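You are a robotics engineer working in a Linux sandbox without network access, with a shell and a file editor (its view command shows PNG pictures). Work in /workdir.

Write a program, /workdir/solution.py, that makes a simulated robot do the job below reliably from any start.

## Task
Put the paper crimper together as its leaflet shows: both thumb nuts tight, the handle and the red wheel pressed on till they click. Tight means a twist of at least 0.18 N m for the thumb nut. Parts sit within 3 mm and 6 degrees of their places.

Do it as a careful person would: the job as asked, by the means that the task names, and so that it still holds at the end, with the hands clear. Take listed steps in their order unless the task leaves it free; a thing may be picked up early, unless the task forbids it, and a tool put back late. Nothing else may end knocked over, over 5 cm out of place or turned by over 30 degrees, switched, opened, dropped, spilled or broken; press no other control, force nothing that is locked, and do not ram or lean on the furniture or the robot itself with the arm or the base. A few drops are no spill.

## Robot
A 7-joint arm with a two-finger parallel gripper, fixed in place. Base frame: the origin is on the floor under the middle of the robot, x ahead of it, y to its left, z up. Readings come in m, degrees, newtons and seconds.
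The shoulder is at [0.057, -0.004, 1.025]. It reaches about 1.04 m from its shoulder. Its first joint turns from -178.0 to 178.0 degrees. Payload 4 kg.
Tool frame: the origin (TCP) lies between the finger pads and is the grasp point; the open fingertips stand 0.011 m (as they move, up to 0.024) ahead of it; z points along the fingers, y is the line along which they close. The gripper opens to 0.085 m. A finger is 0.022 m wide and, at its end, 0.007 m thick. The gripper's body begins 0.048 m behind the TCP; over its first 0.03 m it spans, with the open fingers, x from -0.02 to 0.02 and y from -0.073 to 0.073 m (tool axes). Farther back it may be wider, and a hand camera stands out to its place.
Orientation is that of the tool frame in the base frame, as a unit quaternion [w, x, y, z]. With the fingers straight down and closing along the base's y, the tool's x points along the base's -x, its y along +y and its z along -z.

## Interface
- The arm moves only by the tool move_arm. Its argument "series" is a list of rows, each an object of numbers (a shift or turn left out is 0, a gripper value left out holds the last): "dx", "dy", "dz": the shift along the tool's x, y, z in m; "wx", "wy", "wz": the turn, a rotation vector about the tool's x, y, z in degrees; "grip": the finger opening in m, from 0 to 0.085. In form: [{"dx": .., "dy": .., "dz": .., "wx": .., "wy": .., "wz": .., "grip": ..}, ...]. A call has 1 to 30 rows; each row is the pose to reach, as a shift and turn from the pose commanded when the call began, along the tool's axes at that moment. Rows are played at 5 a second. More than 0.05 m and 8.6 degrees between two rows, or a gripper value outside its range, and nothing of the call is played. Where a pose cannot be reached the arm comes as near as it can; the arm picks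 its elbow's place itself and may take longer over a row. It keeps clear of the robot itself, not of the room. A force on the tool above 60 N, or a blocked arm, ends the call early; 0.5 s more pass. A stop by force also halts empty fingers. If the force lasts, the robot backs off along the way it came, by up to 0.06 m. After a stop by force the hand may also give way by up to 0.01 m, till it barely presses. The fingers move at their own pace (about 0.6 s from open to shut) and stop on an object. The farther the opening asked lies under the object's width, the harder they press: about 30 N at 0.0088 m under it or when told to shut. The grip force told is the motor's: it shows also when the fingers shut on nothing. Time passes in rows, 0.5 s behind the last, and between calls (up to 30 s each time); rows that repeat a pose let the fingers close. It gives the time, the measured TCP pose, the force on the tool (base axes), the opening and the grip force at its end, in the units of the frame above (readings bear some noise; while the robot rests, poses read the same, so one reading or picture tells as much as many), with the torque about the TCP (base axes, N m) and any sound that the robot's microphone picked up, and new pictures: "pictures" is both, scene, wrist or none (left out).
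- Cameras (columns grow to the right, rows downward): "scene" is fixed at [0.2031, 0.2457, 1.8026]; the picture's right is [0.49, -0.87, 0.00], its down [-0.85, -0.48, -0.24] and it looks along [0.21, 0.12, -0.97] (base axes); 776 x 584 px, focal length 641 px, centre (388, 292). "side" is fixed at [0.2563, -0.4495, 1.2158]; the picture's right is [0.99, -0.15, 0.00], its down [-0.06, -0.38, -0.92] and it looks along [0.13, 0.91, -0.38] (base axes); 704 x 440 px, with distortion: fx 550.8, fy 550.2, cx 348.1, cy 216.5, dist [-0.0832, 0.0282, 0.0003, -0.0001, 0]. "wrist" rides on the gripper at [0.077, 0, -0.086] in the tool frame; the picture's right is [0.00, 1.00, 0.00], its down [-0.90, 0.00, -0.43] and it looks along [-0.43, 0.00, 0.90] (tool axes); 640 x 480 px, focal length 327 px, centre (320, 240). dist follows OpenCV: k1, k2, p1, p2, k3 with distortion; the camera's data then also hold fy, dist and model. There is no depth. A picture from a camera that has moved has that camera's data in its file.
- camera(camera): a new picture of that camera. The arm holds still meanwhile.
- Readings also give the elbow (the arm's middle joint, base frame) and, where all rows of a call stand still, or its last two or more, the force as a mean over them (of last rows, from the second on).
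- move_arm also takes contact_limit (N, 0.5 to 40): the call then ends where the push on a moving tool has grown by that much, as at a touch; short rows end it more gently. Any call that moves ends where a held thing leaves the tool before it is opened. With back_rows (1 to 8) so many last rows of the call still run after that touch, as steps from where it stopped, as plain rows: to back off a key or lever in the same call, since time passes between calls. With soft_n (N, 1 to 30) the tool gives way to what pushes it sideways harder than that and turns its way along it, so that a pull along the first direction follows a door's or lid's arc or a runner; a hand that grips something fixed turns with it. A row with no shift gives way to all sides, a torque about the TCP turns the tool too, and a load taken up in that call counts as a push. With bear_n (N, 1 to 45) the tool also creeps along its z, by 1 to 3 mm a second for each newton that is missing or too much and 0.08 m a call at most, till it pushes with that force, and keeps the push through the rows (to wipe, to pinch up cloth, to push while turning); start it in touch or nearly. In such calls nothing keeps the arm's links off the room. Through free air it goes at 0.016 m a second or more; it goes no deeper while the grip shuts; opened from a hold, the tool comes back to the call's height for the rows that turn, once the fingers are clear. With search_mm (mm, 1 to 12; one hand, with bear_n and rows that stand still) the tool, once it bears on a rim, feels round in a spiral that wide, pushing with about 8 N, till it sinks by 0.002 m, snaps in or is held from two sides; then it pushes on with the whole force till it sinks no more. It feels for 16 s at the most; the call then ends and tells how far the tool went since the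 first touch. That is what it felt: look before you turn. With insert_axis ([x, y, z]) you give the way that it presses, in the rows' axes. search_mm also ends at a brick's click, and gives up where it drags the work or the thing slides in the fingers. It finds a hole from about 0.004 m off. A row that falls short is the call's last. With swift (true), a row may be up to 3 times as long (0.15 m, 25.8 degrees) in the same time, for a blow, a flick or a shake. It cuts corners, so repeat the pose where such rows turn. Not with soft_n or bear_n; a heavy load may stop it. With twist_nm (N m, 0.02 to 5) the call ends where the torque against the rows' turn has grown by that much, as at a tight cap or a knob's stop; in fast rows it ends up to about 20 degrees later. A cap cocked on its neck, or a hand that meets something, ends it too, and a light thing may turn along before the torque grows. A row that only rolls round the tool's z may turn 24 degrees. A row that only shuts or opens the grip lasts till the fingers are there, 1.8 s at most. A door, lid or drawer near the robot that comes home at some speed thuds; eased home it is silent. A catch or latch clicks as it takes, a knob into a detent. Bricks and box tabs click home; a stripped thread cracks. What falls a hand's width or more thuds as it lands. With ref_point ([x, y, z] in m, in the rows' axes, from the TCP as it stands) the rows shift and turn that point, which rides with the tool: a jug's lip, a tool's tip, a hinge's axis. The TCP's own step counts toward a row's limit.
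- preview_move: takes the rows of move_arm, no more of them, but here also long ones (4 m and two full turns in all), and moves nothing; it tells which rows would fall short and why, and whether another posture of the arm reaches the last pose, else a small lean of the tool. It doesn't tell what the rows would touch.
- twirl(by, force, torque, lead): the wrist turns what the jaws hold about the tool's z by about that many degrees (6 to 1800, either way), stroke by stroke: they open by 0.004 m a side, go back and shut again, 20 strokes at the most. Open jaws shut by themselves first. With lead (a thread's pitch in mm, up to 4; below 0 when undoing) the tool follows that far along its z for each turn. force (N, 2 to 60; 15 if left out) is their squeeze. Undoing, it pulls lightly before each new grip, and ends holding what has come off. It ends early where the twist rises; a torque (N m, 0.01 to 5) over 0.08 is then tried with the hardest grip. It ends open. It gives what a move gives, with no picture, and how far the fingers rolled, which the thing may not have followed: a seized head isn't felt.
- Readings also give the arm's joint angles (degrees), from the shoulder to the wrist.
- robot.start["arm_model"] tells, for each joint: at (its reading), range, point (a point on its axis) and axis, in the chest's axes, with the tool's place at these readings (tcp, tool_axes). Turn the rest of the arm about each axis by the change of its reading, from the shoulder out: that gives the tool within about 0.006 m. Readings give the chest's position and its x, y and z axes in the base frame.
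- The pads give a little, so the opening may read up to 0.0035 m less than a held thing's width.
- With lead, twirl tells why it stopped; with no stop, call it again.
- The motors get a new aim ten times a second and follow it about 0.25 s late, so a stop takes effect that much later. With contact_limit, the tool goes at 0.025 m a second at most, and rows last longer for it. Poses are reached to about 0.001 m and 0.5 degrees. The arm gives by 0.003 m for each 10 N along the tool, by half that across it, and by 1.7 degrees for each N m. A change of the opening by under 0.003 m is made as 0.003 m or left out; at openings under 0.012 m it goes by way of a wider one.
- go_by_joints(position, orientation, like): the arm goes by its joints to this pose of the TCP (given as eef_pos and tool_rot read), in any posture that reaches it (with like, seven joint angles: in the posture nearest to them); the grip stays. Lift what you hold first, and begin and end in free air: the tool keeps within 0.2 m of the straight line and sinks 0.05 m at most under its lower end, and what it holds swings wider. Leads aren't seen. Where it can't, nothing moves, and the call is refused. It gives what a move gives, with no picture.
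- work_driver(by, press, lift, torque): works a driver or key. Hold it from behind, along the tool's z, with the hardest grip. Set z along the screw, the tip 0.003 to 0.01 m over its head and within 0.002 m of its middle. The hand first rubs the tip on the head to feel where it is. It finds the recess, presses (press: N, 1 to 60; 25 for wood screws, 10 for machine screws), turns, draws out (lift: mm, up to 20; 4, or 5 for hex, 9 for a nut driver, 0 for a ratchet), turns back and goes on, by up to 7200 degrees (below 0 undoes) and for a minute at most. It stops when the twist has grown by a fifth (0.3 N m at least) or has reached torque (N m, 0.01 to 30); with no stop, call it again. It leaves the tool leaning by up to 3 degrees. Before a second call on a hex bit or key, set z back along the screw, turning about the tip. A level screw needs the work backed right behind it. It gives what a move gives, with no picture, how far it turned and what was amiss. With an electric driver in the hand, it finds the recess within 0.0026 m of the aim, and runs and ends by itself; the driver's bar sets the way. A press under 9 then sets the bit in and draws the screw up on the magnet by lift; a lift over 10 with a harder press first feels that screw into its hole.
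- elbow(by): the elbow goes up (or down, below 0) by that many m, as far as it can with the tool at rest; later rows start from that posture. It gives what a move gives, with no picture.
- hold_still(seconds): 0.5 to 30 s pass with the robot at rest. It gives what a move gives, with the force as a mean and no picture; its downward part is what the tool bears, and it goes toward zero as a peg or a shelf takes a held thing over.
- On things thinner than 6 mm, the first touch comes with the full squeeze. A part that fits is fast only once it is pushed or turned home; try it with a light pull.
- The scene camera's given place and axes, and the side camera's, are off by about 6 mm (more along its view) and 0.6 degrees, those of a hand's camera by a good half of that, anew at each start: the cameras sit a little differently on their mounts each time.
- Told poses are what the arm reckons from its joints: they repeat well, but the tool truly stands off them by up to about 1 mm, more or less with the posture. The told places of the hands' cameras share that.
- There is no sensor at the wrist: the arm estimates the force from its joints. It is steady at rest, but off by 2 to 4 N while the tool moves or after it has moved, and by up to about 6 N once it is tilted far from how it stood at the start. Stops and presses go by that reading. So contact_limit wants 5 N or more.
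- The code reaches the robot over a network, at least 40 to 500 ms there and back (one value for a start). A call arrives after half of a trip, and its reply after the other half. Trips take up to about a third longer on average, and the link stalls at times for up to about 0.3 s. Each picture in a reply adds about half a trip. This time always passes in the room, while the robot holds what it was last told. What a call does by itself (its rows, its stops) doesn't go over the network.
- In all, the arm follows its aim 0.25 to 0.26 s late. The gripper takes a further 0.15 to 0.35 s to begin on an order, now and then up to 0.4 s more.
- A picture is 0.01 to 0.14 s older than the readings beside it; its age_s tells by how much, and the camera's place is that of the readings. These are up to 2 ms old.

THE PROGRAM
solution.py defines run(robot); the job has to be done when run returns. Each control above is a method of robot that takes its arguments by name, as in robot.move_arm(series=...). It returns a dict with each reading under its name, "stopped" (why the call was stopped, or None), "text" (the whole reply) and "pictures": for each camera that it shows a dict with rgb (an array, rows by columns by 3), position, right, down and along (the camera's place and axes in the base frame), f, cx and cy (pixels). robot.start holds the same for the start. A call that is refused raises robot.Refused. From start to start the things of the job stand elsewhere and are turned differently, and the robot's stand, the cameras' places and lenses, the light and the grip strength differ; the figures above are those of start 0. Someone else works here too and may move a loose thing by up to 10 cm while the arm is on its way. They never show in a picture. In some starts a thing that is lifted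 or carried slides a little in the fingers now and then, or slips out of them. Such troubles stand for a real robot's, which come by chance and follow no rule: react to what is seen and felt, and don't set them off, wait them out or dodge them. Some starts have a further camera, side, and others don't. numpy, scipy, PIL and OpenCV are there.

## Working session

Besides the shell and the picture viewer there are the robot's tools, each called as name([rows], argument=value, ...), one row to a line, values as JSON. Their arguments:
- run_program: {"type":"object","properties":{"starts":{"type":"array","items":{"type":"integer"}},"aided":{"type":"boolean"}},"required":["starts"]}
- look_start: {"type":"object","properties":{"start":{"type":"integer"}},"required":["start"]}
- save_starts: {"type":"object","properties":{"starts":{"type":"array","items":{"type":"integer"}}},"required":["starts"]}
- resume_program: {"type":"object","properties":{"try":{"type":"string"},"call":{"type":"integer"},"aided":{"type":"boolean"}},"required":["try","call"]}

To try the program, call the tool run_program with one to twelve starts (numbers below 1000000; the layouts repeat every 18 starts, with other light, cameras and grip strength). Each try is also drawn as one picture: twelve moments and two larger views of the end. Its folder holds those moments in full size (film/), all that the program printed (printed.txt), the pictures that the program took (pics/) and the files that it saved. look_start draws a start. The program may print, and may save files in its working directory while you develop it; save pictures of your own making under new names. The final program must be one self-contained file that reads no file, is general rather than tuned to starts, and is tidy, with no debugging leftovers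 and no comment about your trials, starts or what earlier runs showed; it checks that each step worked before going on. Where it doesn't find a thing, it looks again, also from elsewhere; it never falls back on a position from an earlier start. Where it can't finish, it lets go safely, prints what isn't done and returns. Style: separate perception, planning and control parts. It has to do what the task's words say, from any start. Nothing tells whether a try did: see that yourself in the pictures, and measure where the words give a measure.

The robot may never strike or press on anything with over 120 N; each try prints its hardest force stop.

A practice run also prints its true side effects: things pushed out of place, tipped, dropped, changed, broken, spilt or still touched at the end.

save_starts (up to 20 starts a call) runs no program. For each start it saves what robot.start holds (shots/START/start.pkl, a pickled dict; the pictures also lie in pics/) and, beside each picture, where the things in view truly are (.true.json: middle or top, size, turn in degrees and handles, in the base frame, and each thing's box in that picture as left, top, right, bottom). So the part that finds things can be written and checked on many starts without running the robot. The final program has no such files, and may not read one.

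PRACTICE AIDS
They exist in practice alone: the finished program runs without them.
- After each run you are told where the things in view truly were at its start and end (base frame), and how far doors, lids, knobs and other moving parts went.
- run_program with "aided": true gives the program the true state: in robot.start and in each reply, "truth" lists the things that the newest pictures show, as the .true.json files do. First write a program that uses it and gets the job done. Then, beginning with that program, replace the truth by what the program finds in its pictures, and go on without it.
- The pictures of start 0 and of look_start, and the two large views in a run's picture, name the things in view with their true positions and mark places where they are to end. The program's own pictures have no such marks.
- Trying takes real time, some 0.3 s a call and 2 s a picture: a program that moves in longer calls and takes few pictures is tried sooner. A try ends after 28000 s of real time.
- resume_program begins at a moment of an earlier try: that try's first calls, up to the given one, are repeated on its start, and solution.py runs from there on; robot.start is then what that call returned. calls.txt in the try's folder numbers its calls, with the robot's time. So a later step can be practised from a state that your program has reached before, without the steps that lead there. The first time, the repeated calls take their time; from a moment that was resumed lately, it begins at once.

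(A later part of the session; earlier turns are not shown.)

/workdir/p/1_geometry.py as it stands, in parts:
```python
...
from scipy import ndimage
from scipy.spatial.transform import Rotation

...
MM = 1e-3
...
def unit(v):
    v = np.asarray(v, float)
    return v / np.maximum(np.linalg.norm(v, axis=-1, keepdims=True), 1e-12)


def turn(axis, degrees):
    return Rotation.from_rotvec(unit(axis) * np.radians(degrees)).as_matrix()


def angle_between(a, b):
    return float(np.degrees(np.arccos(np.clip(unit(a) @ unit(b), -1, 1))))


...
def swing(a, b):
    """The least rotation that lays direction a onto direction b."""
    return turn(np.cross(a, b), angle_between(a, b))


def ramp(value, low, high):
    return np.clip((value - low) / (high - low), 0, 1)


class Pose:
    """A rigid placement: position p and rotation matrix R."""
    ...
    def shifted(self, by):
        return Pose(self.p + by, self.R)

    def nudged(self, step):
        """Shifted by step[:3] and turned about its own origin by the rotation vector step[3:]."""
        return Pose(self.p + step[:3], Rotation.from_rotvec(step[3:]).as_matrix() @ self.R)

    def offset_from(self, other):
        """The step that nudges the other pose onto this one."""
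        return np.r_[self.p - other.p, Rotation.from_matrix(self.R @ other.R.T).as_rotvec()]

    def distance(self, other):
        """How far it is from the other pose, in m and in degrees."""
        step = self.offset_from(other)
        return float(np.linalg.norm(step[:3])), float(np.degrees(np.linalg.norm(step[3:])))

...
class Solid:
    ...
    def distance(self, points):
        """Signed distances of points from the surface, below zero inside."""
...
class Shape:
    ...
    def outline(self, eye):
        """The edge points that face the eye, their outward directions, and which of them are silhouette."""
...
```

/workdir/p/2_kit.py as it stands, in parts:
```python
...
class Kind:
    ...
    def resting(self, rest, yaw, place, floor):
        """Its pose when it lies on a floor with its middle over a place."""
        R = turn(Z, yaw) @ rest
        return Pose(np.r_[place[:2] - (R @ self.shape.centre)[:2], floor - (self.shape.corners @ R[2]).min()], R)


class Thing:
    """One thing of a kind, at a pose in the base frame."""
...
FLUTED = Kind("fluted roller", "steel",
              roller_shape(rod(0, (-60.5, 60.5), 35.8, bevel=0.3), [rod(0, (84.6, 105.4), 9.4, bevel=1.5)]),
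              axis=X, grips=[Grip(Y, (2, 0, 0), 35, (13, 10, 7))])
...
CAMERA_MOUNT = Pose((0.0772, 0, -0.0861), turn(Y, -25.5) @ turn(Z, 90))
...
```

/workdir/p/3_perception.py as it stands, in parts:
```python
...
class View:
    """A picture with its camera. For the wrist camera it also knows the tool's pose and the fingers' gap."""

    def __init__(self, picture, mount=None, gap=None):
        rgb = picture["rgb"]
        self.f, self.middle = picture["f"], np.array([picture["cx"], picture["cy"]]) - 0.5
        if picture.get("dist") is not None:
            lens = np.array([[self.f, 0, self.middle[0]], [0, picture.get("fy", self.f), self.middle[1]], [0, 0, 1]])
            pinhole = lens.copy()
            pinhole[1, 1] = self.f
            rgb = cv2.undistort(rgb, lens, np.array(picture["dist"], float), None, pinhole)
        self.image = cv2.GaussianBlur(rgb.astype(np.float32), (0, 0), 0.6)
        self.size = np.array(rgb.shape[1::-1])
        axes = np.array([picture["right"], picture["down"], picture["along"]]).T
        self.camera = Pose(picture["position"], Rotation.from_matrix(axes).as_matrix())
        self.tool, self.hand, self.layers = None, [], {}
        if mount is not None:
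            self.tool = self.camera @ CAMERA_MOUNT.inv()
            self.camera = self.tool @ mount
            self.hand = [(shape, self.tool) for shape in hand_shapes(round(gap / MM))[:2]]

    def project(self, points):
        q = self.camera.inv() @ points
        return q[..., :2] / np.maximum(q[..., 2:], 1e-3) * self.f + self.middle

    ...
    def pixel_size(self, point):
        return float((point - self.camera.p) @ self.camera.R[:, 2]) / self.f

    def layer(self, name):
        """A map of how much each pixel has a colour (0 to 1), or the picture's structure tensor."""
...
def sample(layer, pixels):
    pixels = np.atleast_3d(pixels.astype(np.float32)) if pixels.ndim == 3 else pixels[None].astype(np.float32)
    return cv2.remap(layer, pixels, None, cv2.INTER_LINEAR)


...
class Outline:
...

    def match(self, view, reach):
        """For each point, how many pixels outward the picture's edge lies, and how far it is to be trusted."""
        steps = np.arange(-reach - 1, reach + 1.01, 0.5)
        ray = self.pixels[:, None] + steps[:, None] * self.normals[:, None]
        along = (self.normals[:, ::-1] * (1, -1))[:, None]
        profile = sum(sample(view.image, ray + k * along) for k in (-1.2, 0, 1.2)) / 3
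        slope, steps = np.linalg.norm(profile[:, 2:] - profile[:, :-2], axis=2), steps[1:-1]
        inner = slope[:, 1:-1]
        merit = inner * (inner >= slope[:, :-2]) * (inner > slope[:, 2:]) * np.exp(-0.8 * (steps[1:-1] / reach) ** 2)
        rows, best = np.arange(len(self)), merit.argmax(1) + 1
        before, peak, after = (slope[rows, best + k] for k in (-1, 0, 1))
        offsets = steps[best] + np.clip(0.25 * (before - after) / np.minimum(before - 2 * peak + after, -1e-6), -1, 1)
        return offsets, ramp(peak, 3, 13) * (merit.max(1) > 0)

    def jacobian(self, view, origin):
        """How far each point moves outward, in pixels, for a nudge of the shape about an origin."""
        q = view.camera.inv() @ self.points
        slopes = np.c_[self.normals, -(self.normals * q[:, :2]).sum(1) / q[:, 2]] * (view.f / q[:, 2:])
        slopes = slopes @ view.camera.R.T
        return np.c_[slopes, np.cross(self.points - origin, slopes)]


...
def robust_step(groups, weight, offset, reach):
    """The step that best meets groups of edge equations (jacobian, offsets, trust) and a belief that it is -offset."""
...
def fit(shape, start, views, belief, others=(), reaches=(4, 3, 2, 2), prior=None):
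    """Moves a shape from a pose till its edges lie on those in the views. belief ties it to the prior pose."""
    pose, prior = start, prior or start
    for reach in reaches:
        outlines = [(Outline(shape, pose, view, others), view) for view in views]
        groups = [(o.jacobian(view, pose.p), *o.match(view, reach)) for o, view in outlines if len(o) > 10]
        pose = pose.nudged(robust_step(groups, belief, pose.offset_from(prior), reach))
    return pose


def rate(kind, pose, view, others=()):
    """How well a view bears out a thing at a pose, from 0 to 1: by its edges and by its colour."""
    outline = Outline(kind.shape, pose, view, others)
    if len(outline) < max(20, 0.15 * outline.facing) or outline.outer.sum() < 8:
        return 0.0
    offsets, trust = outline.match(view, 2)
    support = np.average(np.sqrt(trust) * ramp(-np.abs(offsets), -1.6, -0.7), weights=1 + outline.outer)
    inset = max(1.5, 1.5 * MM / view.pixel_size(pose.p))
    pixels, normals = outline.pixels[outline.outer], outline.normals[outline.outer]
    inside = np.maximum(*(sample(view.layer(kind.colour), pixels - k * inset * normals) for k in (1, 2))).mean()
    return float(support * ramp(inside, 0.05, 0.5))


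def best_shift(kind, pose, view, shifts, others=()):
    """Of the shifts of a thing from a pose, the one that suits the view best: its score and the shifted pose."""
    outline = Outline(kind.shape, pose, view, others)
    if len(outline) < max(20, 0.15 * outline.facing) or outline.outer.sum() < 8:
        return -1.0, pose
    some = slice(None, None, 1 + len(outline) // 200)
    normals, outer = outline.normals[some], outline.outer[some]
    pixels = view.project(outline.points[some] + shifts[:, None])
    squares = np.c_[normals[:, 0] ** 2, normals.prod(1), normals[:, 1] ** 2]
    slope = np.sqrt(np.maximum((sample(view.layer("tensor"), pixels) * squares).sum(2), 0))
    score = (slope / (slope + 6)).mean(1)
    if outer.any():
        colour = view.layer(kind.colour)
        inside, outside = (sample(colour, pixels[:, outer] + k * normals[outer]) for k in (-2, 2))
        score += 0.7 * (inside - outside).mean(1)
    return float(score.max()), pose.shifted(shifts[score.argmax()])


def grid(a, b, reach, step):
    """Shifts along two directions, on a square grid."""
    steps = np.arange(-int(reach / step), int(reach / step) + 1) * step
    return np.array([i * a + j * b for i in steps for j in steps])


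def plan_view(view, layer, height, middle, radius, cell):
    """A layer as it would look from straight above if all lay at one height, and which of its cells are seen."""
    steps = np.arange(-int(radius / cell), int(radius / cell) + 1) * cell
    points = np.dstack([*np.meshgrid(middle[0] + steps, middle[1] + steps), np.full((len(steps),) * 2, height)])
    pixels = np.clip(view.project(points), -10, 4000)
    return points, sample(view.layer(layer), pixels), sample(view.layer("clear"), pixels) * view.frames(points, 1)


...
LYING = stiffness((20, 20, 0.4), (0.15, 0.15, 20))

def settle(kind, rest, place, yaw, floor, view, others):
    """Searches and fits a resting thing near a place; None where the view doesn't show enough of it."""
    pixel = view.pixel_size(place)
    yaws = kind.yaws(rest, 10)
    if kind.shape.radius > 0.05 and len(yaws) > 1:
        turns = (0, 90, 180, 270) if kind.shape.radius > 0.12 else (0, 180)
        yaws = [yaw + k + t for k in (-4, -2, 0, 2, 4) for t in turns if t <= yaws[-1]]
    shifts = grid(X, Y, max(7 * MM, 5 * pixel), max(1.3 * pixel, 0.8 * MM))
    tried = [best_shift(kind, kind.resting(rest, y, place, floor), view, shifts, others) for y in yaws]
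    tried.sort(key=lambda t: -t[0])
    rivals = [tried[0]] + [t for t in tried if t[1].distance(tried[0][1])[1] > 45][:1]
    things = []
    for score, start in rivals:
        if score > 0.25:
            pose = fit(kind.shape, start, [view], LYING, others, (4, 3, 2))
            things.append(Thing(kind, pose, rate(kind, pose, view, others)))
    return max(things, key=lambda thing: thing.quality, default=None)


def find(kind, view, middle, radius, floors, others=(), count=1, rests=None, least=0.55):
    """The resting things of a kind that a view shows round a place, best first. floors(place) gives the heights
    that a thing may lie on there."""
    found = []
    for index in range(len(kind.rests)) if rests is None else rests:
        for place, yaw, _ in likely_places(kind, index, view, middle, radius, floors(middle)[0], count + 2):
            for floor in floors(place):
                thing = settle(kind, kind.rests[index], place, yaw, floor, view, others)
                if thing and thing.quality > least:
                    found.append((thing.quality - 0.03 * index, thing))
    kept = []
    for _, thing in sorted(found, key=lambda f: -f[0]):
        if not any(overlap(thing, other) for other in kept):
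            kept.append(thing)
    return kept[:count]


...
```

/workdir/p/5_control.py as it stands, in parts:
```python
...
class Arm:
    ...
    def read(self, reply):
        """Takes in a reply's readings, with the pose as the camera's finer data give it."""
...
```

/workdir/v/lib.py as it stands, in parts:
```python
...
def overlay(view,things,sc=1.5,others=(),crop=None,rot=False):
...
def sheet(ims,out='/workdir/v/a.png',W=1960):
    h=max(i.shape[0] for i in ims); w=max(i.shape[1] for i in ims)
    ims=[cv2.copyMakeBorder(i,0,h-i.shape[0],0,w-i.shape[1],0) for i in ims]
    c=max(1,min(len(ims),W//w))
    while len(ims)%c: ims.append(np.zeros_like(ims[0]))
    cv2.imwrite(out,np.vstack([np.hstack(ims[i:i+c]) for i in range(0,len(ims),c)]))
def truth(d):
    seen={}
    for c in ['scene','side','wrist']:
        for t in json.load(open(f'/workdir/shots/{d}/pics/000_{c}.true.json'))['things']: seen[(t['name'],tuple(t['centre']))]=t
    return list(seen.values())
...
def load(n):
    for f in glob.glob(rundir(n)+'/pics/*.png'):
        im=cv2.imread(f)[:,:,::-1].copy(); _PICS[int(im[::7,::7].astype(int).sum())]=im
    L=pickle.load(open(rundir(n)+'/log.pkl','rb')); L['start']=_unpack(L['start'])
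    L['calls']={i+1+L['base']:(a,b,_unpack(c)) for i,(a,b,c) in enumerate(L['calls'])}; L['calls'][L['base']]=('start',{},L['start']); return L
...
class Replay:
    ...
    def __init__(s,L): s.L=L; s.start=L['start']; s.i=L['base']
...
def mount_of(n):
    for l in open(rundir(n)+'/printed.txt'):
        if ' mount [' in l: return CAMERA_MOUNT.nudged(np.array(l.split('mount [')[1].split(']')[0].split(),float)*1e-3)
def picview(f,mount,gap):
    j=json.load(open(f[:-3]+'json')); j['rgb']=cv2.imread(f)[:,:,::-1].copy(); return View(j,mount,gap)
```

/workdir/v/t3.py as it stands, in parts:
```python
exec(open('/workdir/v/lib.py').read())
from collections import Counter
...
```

View /workdir/v/a.png

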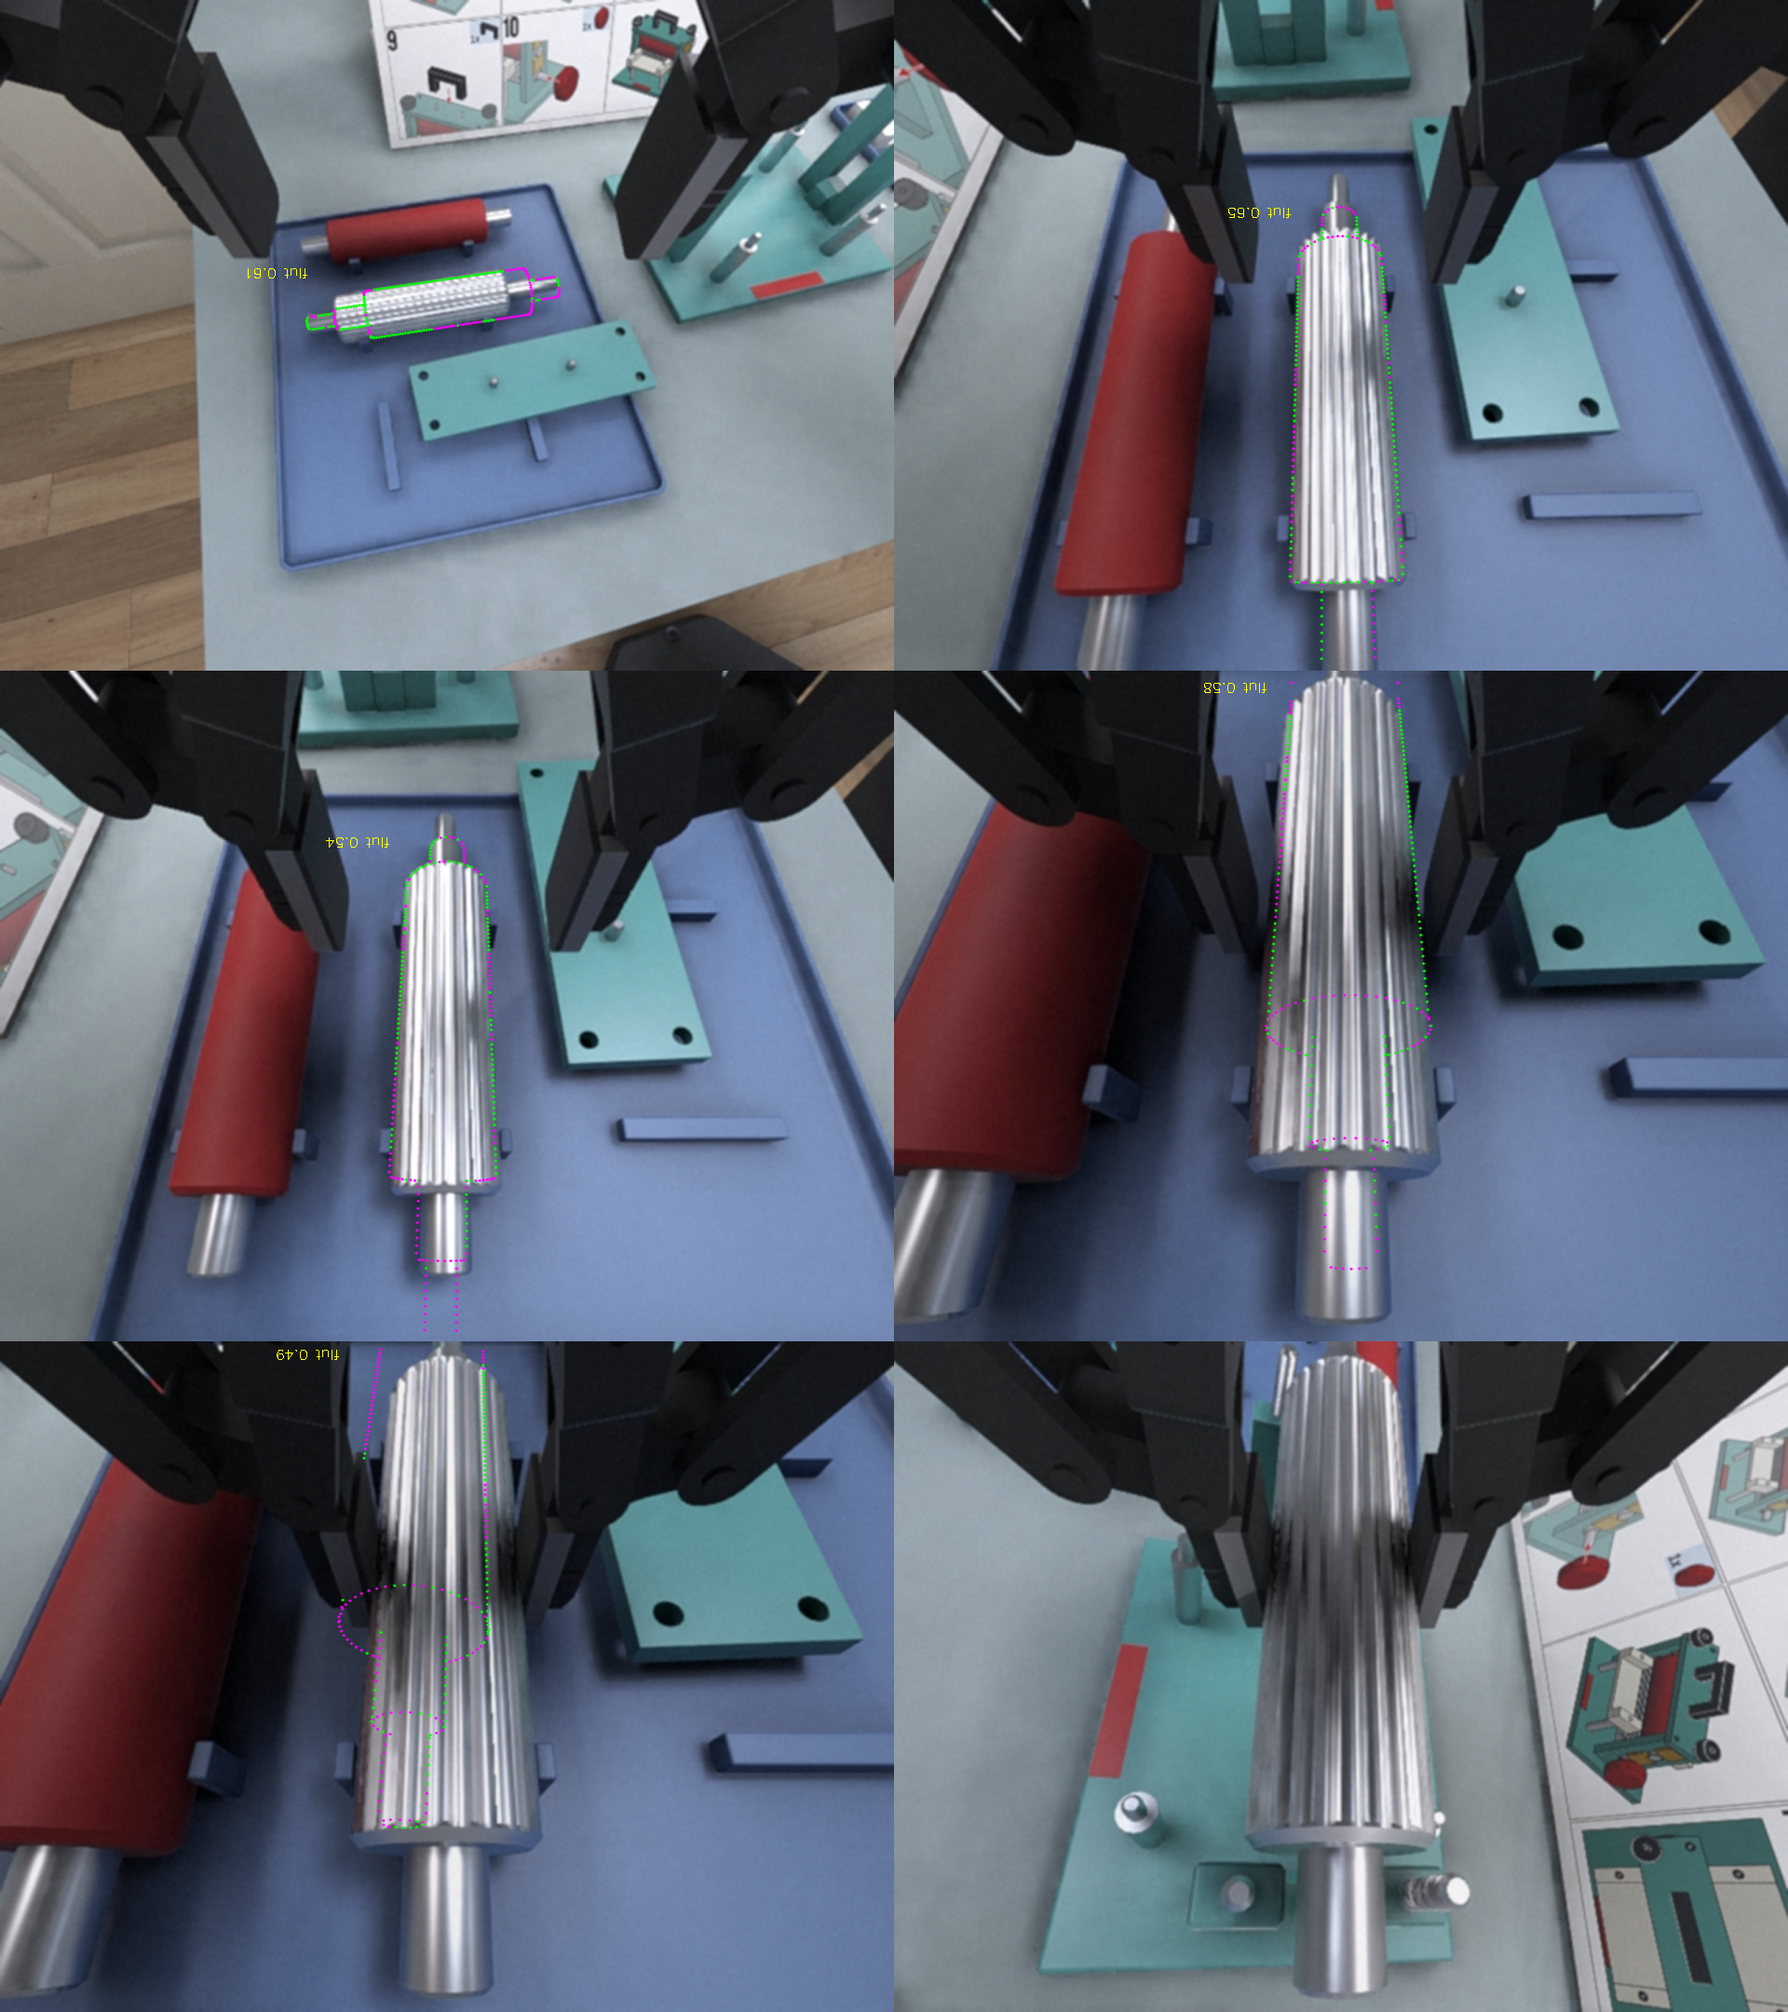

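```bash
cd /workdir && cat > v/t5.py <<'E'
exec(open('/workdir/v/lib.py').read())
fs=sorted(glob.glob('runs/007_start0/pics/*wrist.png'))
ims=[]
for i in map(int,sys.argv[1:]):
    im=cv2.imread(fs[i])[::-1,::-1].copy(); cv2.putText(im,str(i),(5,20),0,.7,(0,255,255),2); ims.append(im)
sheet(ims)
E
python3 v/t5.py 134 135 136 137 140 141 103 104 105
```

```text
(no output)
```

View /workdir/v/a.png

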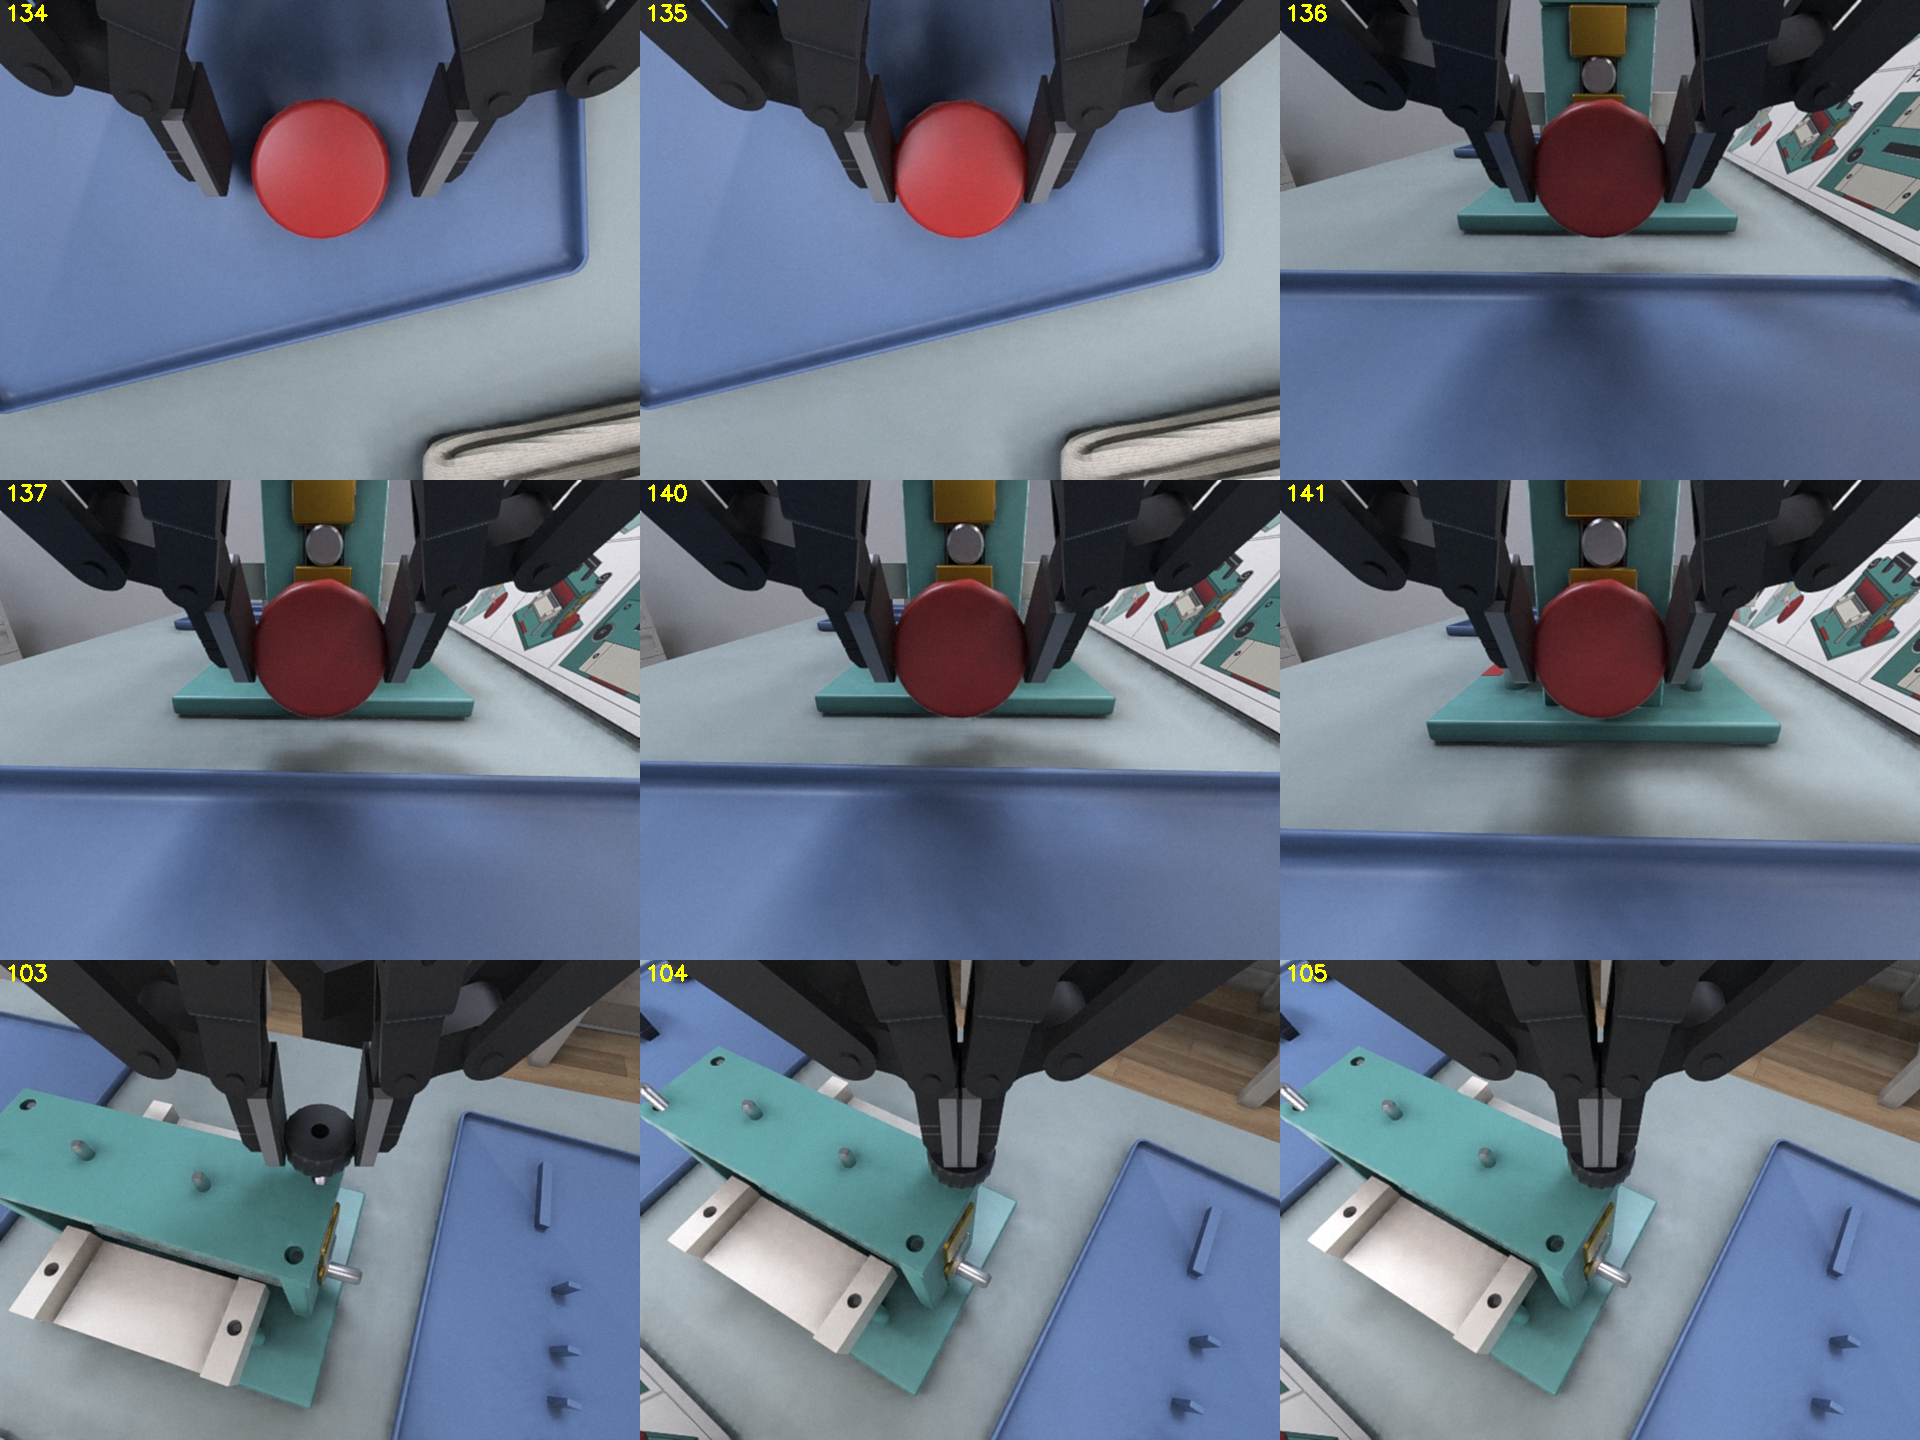

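```bash
cd /workdir
python3 - <<'E'
s=open('p/3_perception.py').read()
s=s.replace('''    def __init__(self, picture, mount=None, gap=None):''','''    def __init__(self, picture, mount=None, gap=None, shift=(0, 0, 0)):''')
s=s.replace('''Pose(picture["position"], Rotation.from_matrix(axes).as_matrix())''','''Pose(np.add(picture["position"], shift), Rotation.from_matrix(axes).as_matrix())''')
s=s.replace('''    def match(self, view, reach):''','''    def weights(self):
        """Weights that sum to one and favour the rarer directions, so that a long thing's ends count too."""
        bins = (np.arctan2(self.normals[:, 1], self.normals[:, 0]) % np.pi * 12 / np.pi).astype(int) % 12
        crowd = ndimage.convolve1d(np.bincount(bins, minlength=12), [1, 2, 3, 2, 1], mode="wrap")
        weights = (1 + self.outer) / (crowd[bins] + 0.1 * crowd.max()) ** 0.8
        return weights / weights.sum()

    def match(self, view, reach):''')
s=s.replace('''    support = np.average(np.sqrt(trust) * ramp(-np.abs(offsets), -1.6, -0.7), weights=1 + outline.outer)
''','''    slack = max(1, 0.5 * MM / view.pixel_size(pose.p))
    support = outline.weights() @ (np.sqrt(trust) * ramp(-np.abs(offsets), -1.6 * slack, -0.7 * slack))
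''').replace("offsets, trust = outline.match(view, 2)\n    slack","offsets, trust = outline.match(view, 2)\n    slack")
a=s.index("    some = slice(None, None, 1 + len(outline) // 200)"); b=s.index("def plan_view")
s=s[:a]+'''    some = slice(None, None, 1 + len(outline) // 200)
    normals, outer, weights = outline.normals[some], outline.outer[some], outline.weights()[some]
    pixels = view.project(outline.points[some] + shifts[:, None])
    squares = np.c_[normals[:, 0] ** 2, normals.prod(1), normals[:, 1] ** 2]
    slope = np.sqrt(np.maximum((sample(view.layer("tensor"), pixels) * squares).sum(2), 0))
    score = np.average(slope / (slope + 6), axis=1, weights=weights)
    if outer.any():
        colour, inset = view.layer(kind.colour), max(2, 1.5 * MM / view.pixel_size(pose.p))
        inside, outside = (sample(colour, pixels[:, outer] + k * inset * normals[outer]) for k in (-1, 1))
        score += 0.7 * np.average(inside - outside, axis=1, weights=weights[outer])
    return float(score.max()), pose.shifted(shifts[score.argmax()])


def grid(a, b, step):
    """Shifts on a square grid that reaches as far as two vectors do, to either side."""
    along, across = (np.arange(-n, n + 1)[:, None] * step * unit(v) for v in (a, b) for n in [int(np.linalg.norm(v) / step)])
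    return (along[:, None] + across).reshape(-1, 3)


'''+s[b:]
a=s.index("def settle("); b=s.index("def find(")
s=s[:a]+'''def settle(kind, rest, place, yaw, floor, view, others):
    """Searches and fits a resting thing near a place. Gives its merit and the thing, or None."""
    pixel, long = view.pixel_size(place), kind.shape.radius > 0.05
    yaws, reach = kind.yaws(rest, 10), max(7 * MM, 5 * pixel)
    if long and len(yaws) > 1:
        turns = (0, 90, 180, 270) if kind.shape.radius > 0.12 else (0, 180)
        yaws = [yaw + k + t for k in (-4, -2, 0, 2, 4) for t in turns if t <= yaws[-1]]
    shifts = grid(X * max(reach, 0.024 * (kind.axis is X)), Y * reach, max(1.3 * pixel, 0.8 * MM))
    tried = [best_shift(kind, kind.resting(rest, y, place, floor), view, shifts @ turn(Z, y).T, others) for y in yaws]
    tried.sort(key=lambda t: -t[0])
    rivals = [tried[0]] + [t for t in tried if t[1].distance(tried[0][1])[1] > 45][:1]
    fitted = []
    for score, start in rivals:
        if score > 0.25:
            pose = fit(kind.shape, start, [view], LYING, others, (4, 3, 2))
            thing = Thing(kind, pose, rate(kind, pose, view, others))
            fitted.append((thing.quality + best_shift(kind, pose, view, np.zeros((1, 3)), others)[0], thing))
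    return max(fitted, key=lambda f: f[0], default=(0, None))


'''+s[b:]
s=s.replace('''                thing = settle(kind, kind.rests[index], place, yaw, floor, view, others)
                if thing and thing.quality > least:
                    found.append((thing.quality - 0.03 * index, thing))''','''                merit, thing = settle(kind, kind.rests[index], place, yaw, floor, view, others)
                if thing and thing.quality > least:
                    found.append((merit - 0.06 * index, thing))''')
s=s.replace('''        groups = [(o.jacobian(view, pose.p), *o.match(view, reach)) for o, view in outlines if len(o) > 10]
        pose = pose.nudged(robust_step(groups, belief, pose.offset_from(prior), reach))
''','''        groups = [(np.c_[o.jacobian(view, pose.p), o.outer], *o.match(view, reach)) for o, view in outlines if len(o) > 10]
        pose = pose.nudged(robust_step(groups, weight, np.r_[pose.offset_from(prior), 0], reach)[:6])
''').replace('''    pose, prior = start, prior or start
''','''    pose, prior, weight = start, prior or start, block_diag(belief, 0.4 ** -2)
''').replace('''belief ties it to the prior pose."""''','''belief ties it to the prior pose.
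    The silhouette may lie a fraction of a pixel too far out or in, all round."""''')
open('p/3_perception.py','w').write(s)
s=open('p/1_geometry.py').read()
s=s.replace("from scipy.spatial","from scipy.linalg import block_diag\nfrom scipy.spatial")
open('p/1_geometry.py','w').write(s)
E
cat > v/t5.py <<'E'
exec(open('/workdir/v/lib.py').read())
fs=sorted(glob.glob('runs/007_start0/pics/*wrist.png')); print(len(fs))
m=mount_of(7)
ims=[]
for i,gap,c in ((5,.085,0),(6,.053,0),(7,.053,0),(10,.053,0),(11,.035,0)):
    v=picview(fs[i],m,gap); t0=time.time()
    t=find(FLUTED,v,np.array([.203,.676,.762]),.06,lambda p:[.7465],least=.3); print([(x.centre*1e3,x.pose.yaw,x.quality) for x in t],time.time()-t0)
    ims.append(overlay(v,t,1.5,rot=True))
REF=CAMERA_MOUNT.nudged(np.array([-3.9,-2.3,2.6,1.3,-.2,-.9])*1e-3)
for i in (15,16,19,20,21):
    v=View(pickle.load(open(f'runs/004_start5/v{i:02d}.pkl','rb'))['pictures']['wrist'],REF,.085)
    t=find(FLUTED,v,np.array([.5,.355,.762]),.06,lambda p:[.744],least=.3); print([(x.centre*1e3,x.pose.yaw,x.quality) for x in t])
    if i==15: ims.append(overlay(v,t,1.5,rot=True))
print([t for t in truth(5) if 'flut' in t['name']])
sheet(ims)
E
python3 v/t5.py
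```

```text
143
[(array([188.23, 691.8 , 764.4 ]), 131.11715370191988, 0.7590154838940298)] 0.4259481430053711
[(array([188.29, 692.32, 764.45]), 131.23044508230805, 0.6967462889835865)] 0.6414520740509033
[(array([188.99, 691.89, 764.54]), 130.41315940345373, 0.5288232453679175)] 0.5651721954345703
[(array([188.39, 691.27, 764.57]), 131.87041781891898, 0.606198633247759)] 0.5738215446472168
[(array([188.36, 691.62, 764.74]), 131.5293425885499, 0.6760775847529091)] 0.5638449192047119
[(array([482.7 , 374.71, 761.62]), 85.72896205427274, 0.7640751794231946)]
[(array([484.38, 375.24, 762.04]), 87.72492587215694, 0.46052505427545914)]
[(array([483.01, 376.6 , 761.81]), 85.7154315185066, 0.703875473449051)]
[(array([483.11, 373.54, 761.9 ]), 85.77241916123565, 0.8115350103891207)]
[(array([483.33, 374.94, 761.5 ]), 85.7730196271168, 0.7136708801803145)]
[{'name': 'fluted roller', 'centre': [0.482, 0.353, 0.762], 'size': [0.035, 0.035, 0.19], 'yaw': -165.0, 'tilt': 90, 'foot_top_z': [0.744, 0.779]}]
```

View /workdir/v/a.png

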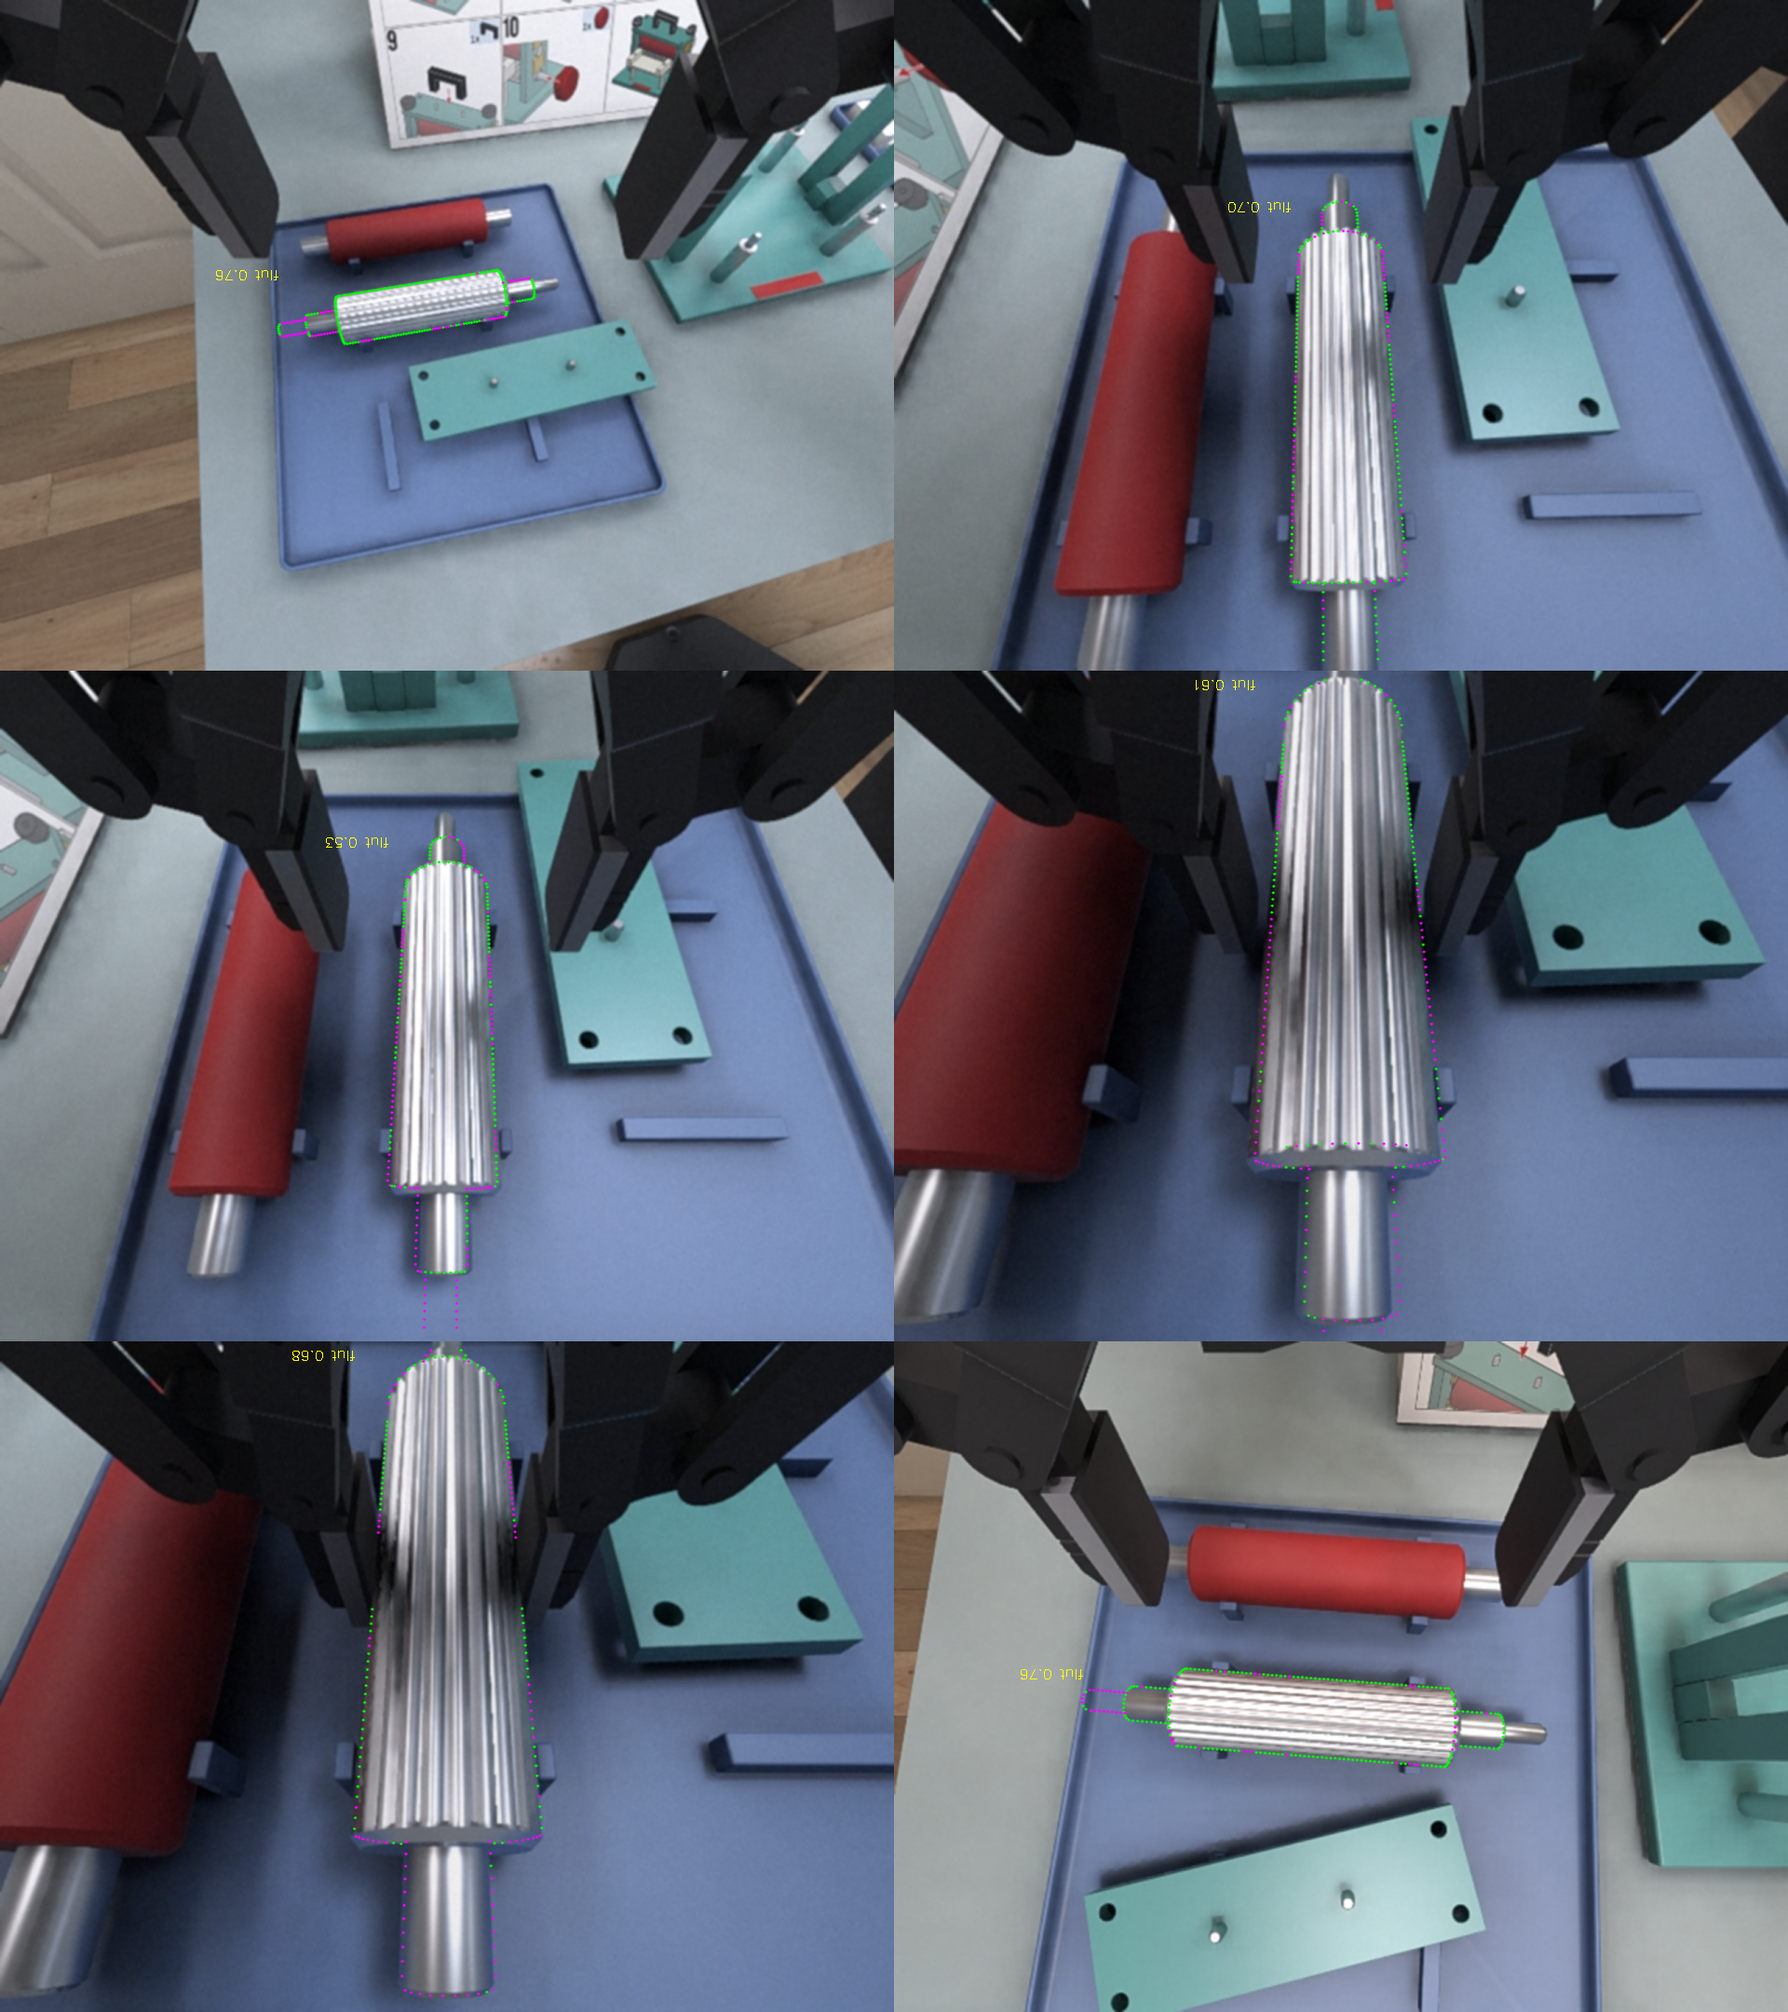

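```bash
cd /workdir && python3 - <<'E'
s=open('p/1_geometry.py').read()
s=s.replace('''    return turn(np.cross(a, b), angle_between(a, b))''','''    axis = np.cross(a, b)
    return turn(axis if np.linalg.norm(axis) > 1e-9 else np.cross(a, (1, 2, 3.3)), angle_between(a, b))''')
open('p/1_geometry.py','w').write(s)
E
cat >> v/t5.py <<'E'
ims=[]
for i,c in ((19,(105,0,0)),(20,(80,0,0)),(21,(-70,0,0)),(16,(70,0,0))):
    v=View(pickle.load(open(f'runs/004_start5/v{i:02d}.pkl','rb'))['pictures']['wrist'],REF,.085)
    t=find(FLUTED,v,np.array([.5,.355,.762]),.06,lambda p:[.744],least=.3)
    im=overlay(v,t,5); u=(v.project(t[0].pose@(np.array([c])*MM*.8))[0]*5).astype(int)
    x=np.clip(u[0]-480,0,3200-960);y=np.clip(u[1]-300,0,2400-600); ims.append(im[y:y+600,x:x+960][::-1,::-1].copy())
sheet(ims)
E
python3 v/t5.py
```

```text
143
[(array([201.97, 676.2 , 764.29]), -48.8675268209711, 0.8073932961021273)] 0.8016760349273682
[(array([201.87, 676.6 , 764.2 ]), -48.4400038579283, 0.6955857542279443)] 1.2863149642944336
[(array([202.33, 675.86, 764.29]), -48.783508537673505, 0.6513781385229594)] 1.1381444931030273
[(array([202.71, 675.69, 764.43]), -48.67117504089201, 0.7109351623044514)] 1.1943426132202148
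[(array([203.24, 674.74, 764.1 ]), -48.58607717072379, 0.6564021937472772)] 1.2808010578155518
[(array([481.13, 353.99, 761.67]), -94.29682910219424, 0.8088264455447144)]
[(array([481.38, 354.42, 762.05]), -94.35336439036618, 0.797303330752193)]
[(array([483.02, 376.59, 761.81]), 85.7148145566807, 0.701113566705487)]
[(array([483.11, 373.54, 761.9 ]), 85.77241916123563, 0.8115350103891207)]
[(array([481.4 , 353.05, 762.1 ]), -94.2073052179678, 0.7740331379031644)]
[{'name': 'fluted roller', 'centre': [0.482, 0.353, 0.762], 'size': [0.035, 0.035, 0.19], 'yaw': -165.0, 'tilt': 90, 'foot_top_z': [0.744, 0.779]}]
```

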